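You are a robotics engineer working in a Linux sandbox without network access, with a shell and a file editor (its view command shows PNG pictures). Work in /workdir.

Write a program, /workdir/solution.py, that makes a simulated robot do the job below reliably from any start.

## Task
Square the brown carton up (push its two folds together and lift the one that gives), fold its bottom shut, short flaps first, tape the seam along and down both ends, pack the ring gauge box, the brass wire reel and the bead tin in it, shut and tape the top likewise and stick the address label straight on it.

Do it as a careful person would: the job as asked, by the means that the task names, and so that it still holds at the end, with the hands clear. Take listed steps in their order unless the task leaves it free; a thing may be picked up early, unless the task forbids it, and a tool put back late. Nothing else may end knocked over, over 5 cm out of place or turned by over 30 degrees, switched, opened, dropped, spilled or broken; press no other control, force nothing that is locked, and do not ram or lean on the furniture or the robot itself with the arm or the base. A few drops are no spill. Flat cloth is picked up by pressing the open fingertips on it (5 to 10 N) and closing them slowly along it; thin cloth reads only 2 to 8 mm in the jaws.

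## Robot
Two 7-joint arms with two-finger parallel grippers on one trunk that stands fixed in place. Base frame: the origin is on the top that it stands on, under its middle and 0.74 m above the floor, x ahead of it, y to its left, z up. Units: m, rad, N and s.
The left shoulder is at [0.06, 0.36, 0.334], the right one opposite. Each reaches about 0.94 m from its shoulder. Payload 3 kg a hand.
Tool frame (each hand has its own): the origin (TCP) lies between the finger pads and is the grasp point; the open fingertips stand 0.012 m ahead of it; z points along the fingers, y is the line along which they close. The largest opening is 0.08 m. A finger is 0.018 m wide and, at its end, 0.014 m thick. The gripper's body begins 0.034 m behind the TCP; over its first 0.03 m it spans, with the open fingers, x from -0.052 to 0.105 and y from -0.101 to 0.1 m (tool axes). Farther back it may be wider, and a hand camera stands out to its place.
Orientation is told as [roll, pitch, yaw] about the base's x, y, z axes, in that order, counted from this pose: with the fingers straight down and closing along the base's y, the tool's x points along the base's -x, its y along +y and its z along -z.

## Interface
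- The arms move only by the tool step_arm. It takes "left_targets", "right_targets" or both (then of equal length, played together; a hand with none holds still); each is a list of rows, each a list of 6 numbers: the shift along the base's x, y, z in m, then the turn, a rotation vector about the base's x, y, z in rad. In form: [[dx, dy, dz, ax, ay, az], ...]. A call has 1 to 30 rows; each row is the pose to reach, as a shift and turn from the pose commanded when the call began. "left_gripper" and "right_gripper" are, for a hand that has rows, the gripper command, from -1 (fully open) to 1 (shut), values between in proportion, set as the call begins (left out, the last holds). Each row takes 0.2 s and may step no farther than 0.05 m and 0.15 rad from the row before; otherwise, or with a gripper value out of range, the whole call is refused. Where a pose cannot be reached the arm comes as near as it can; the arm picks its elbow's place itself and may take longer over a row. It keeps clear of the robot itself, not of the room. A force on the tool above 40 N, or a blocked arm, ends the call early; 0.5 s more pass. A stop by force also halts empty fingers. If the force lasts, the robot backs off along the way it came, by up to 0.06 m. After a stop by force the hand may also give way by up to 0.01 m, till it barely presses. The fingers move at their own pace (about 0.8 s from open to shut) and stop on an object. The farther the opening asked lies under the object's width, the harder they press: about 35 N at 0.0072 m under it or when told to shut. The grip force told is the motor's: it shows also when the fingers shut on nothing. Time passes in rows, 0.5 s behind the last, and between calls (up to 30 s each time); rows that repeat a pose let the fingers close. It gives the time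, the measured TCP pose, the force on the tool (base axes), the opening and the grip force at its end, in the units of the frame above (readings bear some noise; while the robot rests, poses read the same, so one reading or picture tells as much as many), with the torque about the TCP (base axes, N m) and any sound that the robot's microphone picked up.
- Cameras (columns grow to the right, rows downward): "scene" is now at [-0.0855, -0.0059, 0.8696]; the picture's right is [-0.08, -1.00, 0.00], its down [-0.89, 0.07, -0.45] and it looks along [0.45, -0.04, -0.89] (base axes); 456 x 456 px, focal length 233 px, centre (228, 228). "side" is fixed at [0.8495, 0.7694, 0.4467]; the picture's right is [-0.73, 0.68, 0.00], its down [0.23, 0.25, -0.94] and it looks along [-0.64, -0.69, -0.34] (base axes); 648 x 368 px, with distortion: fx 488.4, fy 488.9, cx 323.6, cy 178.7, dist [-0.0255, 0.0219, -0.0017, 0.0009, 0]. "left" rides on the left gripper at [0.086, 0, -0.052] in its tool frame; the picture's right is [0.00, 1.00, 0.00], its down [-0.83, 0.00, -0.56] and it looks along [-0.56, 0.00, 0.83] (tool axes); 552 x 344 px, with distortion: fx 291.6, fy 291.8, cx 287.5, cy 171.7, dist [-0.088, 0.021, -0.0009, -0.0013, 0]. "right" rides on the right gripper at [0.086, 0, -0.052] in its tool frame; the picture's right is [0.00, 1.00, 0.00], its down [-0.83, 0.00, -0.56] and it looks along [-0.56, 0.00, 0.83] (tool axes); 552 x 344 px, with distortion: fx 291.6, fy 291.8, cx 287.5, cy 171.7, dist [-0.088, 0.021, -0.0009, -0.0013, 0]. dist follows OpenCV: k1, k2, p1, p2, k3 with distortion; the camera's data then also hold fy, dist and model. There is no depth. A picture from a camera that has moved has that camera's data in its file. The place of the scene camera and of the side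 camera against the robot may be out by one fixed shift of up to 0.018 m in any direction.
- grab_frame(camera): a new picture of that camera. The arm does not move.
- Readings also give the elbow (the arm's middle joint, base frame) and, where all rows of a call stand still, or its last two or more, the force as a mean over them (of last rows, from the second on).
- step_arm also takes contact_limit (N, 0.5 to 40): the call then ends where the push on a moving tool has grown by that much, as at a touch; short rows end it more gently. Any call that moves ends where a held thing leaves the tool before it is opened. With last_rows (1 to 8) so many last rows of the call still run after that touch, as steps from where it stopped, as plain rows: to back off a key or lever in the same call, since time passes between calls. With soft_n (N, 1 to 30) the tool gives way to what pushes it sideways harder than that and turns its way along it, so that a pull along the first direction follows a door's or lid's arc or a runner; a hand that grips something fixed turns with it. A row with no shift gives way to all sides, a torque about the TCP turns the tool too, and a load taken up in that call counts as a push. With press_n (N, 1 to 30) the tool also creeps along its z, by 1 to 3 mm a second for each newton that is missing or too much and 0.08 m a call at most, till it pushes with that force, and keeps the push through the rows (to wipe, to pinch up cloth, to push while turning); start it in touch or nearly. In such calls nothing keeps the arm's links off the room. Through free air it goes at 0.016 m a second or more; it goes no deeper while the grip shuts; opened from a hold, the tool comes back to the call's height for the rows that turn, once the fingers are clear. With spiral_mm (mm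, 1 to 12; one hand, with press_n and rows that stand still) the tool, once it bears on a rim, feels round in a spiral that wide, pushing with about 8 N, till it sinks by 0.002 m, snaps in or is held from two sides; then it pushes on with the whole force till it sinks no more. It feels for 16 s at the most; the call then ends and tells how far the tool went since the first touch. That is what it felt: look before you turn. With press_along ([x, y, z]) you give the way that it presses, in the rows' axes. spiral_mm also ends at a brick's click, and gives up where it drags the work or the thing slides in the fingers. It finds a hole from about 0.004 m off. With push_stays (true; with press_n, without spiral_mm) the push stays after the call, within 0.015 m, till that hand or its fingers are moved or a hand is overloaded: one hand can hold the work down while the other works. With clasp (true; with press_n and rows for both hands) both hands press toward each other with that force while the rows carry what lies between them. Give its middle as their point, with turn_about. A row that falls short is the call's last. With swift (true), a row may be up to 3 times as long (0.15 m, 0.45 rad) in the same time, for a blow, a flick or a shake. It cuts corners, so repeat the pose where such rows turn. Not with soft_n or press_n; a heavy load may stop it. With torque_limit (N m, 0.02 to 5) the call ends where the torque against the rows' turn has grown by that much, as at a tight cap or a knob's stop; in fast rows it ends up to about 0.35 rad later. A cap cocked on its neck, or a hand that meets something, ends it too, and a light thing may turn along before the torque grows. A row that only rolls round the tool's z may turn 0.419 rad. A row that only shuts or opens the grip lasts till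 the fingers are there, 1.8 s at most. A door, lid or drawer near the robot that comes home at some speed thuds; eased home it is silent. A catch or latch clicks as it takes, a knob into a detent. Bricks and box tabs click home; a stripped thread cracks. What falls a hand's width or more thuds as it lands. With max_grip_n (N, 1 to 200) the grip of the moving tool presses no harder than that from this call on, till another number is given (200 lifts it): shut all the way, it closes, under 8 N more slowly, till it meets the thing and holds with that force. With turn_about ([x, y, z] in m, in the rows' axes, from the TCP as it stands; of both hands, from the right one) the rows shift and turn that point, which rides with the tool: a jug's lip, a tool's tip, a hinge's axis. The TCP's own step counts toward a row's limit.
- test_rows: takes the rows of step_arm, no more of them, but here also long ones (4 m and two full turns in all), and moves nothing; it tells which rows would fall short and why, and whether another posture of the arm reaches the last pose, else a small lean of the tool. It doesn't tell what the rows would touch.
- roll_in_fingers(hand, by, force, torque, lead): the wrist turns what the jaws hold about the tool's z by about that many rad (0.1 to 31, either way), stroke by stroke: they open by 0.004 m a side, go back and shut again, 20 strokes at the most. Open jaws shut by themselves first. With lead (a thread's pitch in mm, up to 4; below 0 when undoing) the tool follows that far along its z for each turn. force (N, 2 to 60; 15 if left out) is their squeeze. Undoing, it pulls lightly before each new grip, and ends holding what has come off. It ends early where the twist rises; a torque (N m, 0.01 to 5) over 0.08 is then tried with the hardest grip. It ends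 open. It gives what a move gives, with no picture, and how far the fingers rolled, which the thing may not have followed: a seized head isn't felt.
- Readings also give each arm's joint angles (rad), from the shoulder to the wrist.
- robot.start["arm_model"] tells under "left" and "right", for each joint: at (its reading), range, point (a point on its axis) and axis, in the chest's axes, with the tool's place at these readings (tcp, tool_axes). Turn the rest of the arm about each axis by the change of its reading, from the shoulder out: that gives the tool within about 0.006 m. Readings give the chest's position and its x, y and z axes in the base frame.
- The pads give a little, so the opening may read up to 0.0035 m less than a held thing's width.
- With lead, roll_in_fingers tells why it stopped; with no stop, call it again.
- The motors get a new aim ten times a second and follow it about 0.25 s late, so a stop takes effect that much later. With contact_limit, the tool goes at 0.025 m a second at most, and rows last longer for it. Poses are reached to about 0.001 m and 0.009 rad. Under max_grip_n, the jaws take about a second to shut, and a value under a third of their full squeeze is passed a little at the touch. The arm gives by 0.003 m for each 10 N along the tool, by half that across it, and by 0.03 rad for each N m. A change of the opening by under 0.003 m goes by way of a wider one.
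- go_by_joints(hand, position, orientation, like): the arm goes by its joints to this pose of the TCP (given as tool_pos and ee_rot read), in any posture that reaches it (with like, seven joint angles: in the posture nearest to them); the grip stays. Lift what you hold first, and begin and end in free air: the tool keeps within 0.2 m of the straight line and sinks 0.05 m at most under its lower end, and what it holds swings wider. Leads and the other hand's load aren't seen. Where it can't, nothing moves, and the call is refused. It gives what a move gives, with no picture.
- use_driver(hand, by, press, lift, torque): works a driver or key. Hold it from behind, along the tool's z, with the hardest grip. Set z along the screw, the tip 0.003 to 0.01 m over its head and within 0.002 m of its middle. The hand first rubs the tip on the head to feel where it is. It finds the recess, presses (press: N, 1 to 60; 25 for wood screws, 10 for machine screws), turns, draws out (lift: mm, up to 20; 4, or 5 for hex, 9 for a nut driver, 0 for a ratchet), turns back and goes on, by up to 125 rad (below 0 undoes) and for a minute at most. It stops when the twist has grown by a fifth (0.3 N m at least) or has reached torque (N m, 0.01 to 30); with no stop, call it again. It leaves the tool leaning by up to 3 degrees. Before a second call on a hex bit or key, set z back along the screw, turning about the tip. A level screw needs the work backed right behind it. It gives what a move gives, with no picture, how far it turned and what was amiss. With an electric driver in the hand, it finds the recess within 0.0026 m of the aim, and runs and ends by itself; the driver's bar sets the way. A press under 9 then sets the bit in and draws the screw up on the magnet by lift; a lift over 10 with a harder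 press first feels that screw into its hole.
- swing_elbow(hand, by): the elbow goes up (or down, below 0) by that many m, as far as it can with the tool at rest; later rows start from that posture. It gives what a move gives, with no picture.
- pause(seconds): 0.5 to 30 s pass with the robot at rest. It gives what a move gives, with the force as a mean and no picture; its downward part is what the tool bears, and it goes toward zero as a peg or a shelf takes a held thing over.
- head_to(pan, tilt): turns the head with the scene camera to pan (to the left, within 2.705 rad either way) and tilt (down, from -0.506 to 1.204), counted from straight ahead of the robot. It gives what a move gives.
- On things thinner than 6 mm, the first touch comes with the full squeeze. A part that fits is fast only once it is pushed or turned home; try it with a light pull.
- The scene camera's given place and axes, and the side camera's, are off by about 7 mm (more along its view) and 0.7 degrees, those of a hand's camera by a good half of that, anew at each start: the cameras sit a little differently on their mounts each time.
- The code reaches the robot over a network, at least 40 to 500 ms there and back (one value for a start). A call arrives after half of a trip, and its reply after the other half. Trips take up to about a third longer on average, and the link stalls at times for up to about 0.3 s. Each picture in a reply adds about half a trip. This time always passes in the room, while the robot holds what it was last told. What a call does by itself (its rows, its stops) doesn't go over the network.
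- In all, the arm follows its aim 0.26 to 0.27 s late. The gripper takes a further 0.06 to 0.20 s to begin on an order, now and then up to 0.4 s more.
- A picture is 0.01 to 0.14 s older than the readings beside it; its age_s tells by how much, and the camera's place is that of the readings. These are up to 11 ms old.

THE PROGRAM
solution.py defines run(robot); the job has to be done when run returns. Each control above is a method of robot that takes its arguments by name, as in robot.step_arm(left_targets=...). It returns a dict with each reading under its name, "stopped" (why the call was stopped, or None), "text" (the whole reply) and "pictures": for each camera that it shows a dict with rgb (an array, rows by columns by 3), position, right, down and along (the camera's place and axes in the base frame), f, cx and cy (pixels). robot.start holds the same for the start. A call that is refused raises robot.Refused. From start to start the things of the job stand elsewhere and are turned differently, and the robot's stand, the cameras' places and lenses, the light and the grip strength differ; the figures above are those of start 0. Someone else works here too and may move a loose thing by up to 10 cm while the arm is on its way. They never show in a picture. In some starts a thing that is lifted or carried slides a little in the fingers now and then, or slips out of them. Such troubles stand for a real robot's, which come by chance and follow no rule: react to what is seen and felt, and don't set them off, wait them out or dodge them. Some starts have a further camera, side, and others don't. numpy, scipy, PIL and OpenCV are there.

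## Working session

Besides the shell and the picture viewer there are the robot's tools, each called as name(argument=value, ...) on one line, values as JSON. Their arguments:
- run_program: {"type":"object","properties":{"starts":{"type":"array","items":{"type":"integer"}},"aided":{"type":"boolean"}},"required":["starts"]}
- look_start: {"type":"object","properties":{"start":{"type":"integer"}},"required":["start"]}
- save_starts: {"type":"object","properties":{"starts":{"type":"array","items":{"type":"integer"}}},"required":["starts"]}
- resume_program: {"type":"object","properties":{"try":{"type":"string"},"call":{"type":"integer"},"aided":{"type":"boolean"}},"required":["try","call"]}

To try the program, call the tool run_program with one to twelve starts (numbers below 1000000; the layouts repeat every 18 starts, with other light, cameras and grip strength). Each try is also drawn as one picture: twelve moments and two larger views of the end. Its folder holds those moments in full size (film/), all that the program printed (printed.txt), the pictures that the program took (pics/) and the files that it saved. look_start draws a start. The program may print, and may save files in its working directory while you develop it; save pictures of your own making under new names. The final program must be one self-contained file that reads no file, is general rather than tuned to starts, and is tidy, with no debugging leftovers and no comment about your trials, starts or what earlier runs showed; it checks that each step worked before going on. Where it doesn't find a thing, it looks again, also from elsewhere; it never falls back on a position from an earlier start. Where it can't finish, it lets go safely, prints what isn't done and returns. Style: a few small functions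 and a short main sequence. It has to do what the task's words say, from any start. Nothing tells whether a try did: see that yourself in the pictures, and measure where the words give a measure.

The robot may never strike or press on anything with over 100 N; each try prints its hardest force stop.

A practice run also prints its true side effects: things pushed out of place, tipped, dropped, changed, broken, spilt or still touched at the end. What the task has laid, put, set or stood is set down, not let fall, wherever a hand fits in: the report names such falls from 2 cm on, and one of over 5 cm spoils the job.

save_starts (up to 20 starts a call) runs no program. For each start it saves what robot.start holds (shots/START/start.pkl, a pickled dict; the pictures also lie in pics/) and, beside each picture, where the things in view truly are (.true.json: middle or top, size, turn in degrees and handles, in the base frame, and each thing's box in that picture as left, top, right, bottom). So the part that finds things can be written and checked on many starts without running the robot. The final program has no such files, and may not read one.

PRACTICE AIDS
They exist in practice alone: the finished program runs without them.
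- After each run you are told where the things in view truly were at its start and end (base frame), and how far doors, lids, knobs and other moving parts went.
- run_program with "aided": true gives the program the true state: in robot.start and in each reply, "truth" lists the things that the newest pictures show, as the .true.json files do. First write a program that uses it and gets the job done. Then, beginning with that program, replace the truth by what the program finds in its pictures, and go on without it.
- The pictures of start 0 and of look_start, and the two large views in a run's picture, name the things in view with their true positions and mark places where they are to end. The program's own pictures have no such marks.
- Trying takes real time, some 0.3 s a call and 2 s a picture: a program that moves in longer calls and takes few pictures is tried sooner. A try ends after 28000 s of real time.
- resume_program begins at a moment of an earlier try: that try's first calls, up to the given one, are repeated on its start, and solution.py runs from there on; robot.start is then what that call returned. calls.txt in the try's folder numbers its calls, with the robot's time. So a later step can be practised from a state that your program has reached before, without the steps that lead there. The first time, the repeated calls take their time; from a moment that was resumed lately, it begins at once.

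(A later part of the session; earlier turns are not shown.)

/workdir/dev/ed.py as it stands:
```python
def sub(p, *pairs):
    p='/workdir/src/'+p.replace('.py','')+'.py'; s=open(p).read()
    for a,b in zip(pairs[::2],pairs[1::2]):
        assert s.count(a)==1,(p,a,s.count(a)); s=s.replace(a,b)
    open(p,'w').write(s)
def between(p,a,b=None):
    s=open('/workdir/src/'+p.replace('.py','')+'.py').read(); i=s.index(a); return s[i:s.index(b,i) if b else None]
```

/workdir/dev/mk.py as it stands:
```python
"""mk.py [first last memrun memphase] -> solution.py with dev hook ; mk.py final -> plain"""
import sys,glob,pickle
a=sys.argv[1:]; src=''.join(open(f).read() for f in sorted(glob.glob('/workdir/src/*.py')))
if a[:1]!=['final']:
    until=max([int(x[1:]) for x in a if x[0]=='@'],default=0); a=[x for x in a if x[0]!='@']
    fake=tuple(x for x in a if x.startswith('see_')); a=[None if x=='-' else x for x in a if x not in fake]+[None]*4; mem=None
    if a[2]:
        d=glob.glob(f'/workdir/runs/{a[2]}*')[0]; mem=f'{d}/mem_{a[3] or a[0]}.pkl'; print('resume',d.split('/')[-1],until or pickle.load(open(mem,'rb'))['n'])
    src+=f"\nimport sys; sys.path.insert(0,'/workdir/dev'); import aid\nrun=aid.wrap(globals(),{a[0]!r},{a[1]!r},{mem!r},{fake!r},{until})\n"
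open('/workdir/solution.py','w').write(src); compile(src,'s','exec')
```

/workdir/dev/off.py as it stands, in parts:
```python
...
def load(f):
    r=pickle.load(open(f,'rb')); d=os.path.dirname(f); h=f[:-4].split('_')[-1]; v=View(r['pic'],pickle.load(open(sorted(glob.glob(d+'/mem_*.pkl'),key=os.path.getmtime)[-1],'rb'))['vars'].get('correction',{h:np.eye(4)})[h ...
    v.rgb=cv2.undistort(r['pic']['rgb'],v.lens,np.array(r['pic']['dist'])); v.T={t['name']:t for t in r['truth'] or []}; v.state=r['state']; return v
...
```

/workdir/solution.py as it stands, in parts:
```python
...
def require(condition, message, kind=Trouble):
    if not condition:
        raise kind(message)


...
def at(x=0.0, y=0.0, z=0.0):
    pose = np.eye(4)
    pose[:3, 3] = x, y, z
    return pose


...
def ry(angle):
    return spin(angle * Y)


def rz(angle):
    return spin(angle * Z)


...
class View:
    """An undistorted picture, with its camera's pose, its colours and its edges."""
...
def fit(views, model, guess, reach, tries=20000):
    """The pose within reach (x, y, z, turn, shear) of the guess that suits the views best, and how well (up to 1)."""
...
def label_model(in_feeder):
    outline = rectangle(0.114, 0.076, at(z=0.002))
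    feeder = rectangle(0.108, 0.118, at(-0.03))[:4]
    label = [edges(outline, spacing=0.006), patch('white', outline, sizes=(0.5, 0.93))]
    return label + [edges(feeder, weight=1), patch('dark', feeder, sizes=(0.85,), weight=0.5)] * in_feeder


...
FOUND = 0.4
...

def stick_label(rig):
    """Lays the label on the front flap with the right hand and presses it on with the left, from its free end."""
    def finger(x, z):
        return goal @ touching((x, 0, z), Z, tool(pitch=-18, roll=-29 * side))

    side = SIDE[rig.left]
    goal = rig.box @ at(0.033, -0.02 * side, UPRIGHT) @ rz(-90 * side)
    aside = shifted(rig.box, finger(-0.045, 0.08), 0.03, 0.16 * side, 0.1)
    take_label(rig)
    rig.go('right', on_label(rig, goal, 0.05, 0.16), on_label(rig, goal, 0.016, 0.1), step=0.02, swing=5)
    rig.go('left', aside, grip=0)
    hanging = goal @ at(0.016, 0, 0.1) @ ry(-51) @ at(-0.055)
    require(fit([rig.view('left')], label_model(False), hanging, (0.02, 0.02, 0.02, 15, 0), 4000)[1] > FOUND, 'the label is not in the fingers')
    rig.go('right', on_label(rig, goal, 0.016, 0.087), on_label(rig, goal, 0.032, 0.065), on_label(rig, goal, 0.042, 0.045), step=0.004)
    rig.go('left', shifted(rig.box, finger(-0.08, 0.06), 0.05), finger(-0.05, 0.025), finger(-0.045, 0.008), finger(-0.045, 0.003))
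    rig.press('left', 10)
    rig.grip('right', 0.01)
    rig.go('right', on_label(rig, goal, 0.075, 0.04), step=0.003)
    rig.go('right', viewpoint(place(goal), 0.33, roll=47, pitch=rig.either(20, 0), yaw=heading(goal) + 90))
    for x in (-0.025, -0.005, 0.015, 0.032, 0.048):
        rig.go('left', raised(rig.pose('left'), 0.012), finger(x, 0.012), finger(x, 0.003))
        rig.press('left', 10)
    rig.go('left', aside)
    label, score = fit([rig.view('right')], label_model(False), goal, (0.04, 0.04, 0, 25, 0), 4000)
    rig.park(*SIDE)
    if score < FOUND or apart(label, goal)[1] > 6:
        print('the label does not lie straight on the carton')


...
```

```bash
cd /workdir/dev; python - <<'E'
from ed import *
sub('70_label', """    hanging = goal @ at(0.016, 0, 0.1) @ ry(-51) @ at(-0.055)
    require(fit([rig.view('left')], label_model(False), hanging, (0.02, 0.02, 0.02, 15, 0), 4000)[1] > FOUND, 'the label is not in the fingers')
""", """    require(label_hangs(rig.view('left'), goal @ at(0.016, 0, 0.1)), 'the label is not in the fingers')
""", """def stick_label(rig):
""", '''def label_hangs(view, pinch):
    """Whether the view shows the label hanging from that place, however far it droops."""
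    guesses = [pinch @ ry(-droop) @ at(-0.055) for droop in (51, 30, 12)]
    return any(fit([view], label_model(False), guess, (0.02, 0.02, 0.02, 15, 0), 4000)[1] > FOUND for guess in guesses)


def stick_label(rig):
''')
E
timeout 90 python scen.py 0,3,5 stick,put | sed 's/\[.*\] //' | cut -c1-120 | tail -8; cd ..; python dev/mk.py final; diff /tmp/solution_067.py solution.py; grep -n "dev\|open(\|pickle\|truth" solution.py | grep -v push_open; python - <<'E'
import json, glob, numpy as np, solution as S
from PIL import Image
from solution import at,rz
def view(f):
    p=json.load(open(f[:-4]+'.json')); p['rgb']=np.array(Image.open(f).convert('RGB')); return S.View(p,np.eye(4))
B={185:(.24,.122,-6),174:(.288,.145,-10),175:(.237,.146,-11),176:(.299,.135,-9),177:(.295,.141,-10),178:(.29,.149,-10),179:(.291,.143,-11),180:(.291,.146,-11),181:(.288,.151,-11),182:(.292,.148,-10)}
im=Image.new('RGB',(1656,1032)); i=0
for s,(x,y,a) in B.items():
    fs=sorted(glob.glob(f'runs/067_start{s}/pics/*_left.png')); pinch=at(x,y)@rz(a)@at(.033,-.02,S.UPRIGHT)@rz(-90)@at(.016,0,.1)
    res=[bool(S.label_hangs(view(f),pinch)) for f in fs[-3:]]; print(s,res)
    if s!=185: im.paste(Image.open(fs[-3:][res.index(True)]),(i%3*552,i//3*344)); i+=1
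im.save('/tmp/lefts.png')
E
```

```text
0 total 0.6
3 park R pole=-0.003@take_label:take+5
3 park R pole=-0.001@slide:slid+31 env=-0.013@slide:slid+25
3 total 6.0
5 total 0.8
1320a1321,1326
> def label_hangs(view, pinch):
>     """Whether the view shows the label hanging from that place, however far it droops."""
>     guesses = [pinch @ ry(-droop) @ at(-0.055) for droop in (51, 30, 12)]
>     return any(fit([view], label_model(False), guess, (0.02, 0.02, 0.02, 15, 0), 4000)[1] > FOUND for guess in guesses)
> 
> 
1332,1333c1338
<     hanging = goal @ at(0.016, 0, 0.1) @ ry(-51) @ at(-0.055)
<     require(fit([rig.view('left')], label_model(False), hanging, (0.02, 0.02, 0.02, 15, 0), 4000)[1] > FOUND, 'the label is not in the fingers')
---
>     require(label_hangs(rig.view('left'), goal @ at(0.016, 0, 0.1)), 'the label is not in the fingers')
185 [False, False, True]
174 [False, False, True]
175 [False, False, True]
176 [False, False, True]
177 [False, False, True]
178 [False, False, True]
179 [False, False, True]
180 [False, False, True]
181 [False, False, True]
182 [False, False, True]
```

View /tmp/lefts.png

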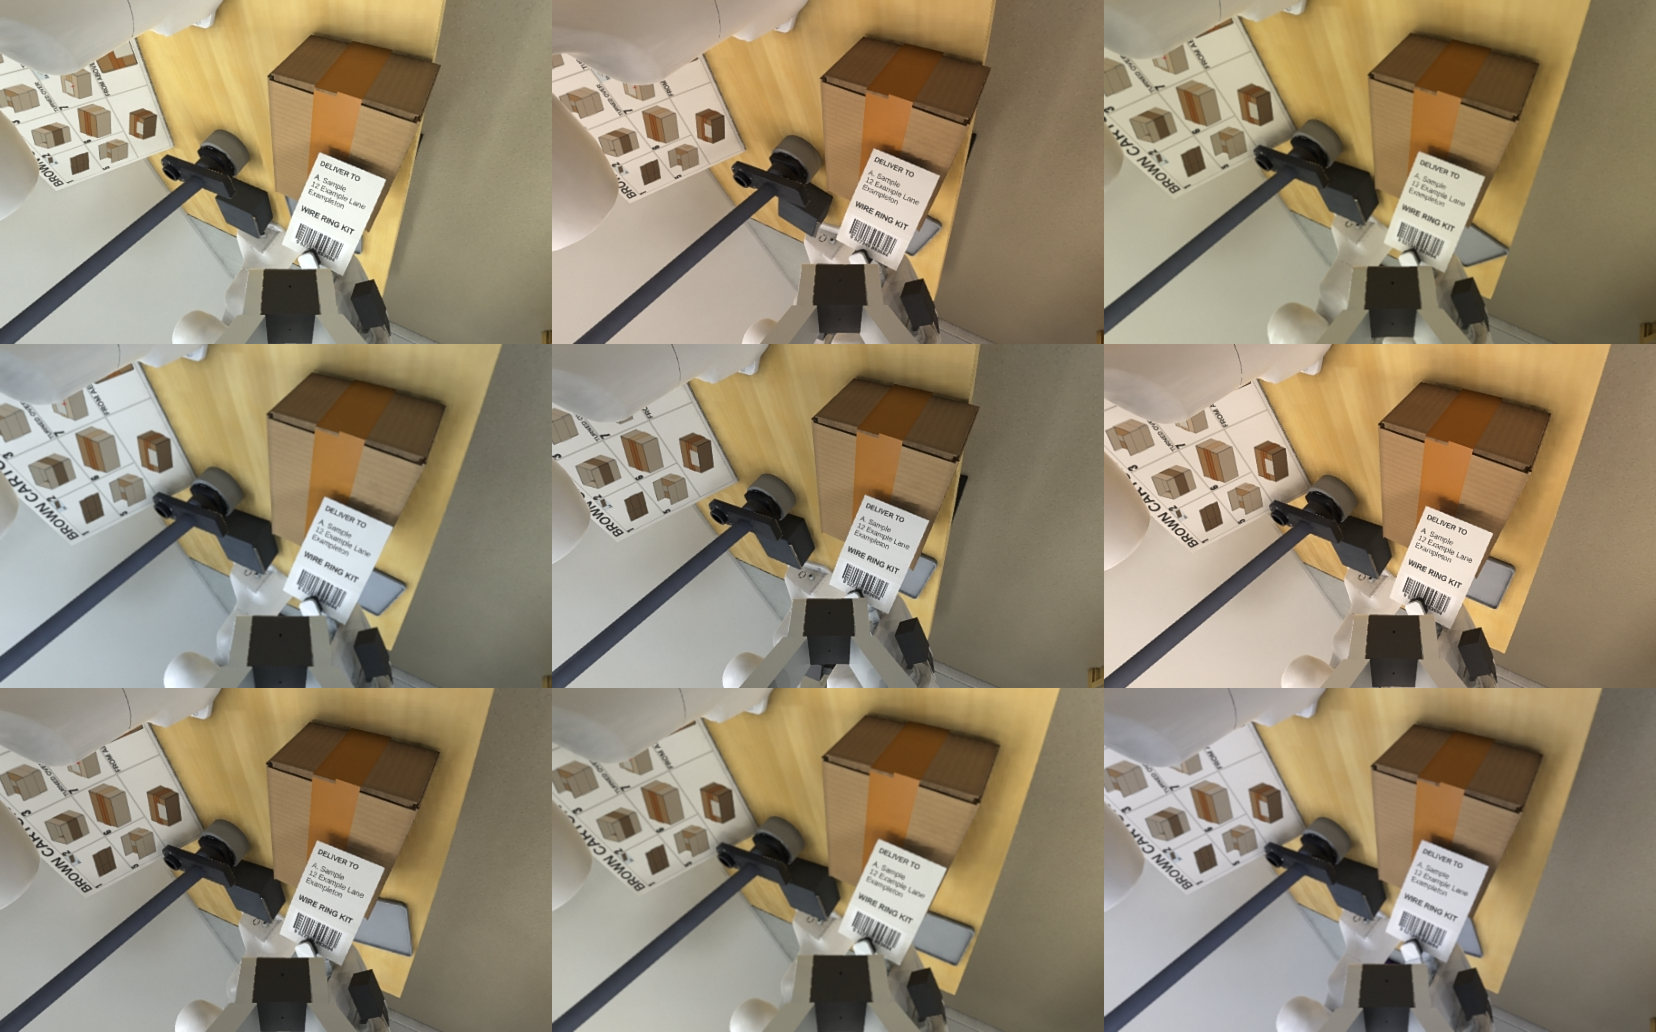

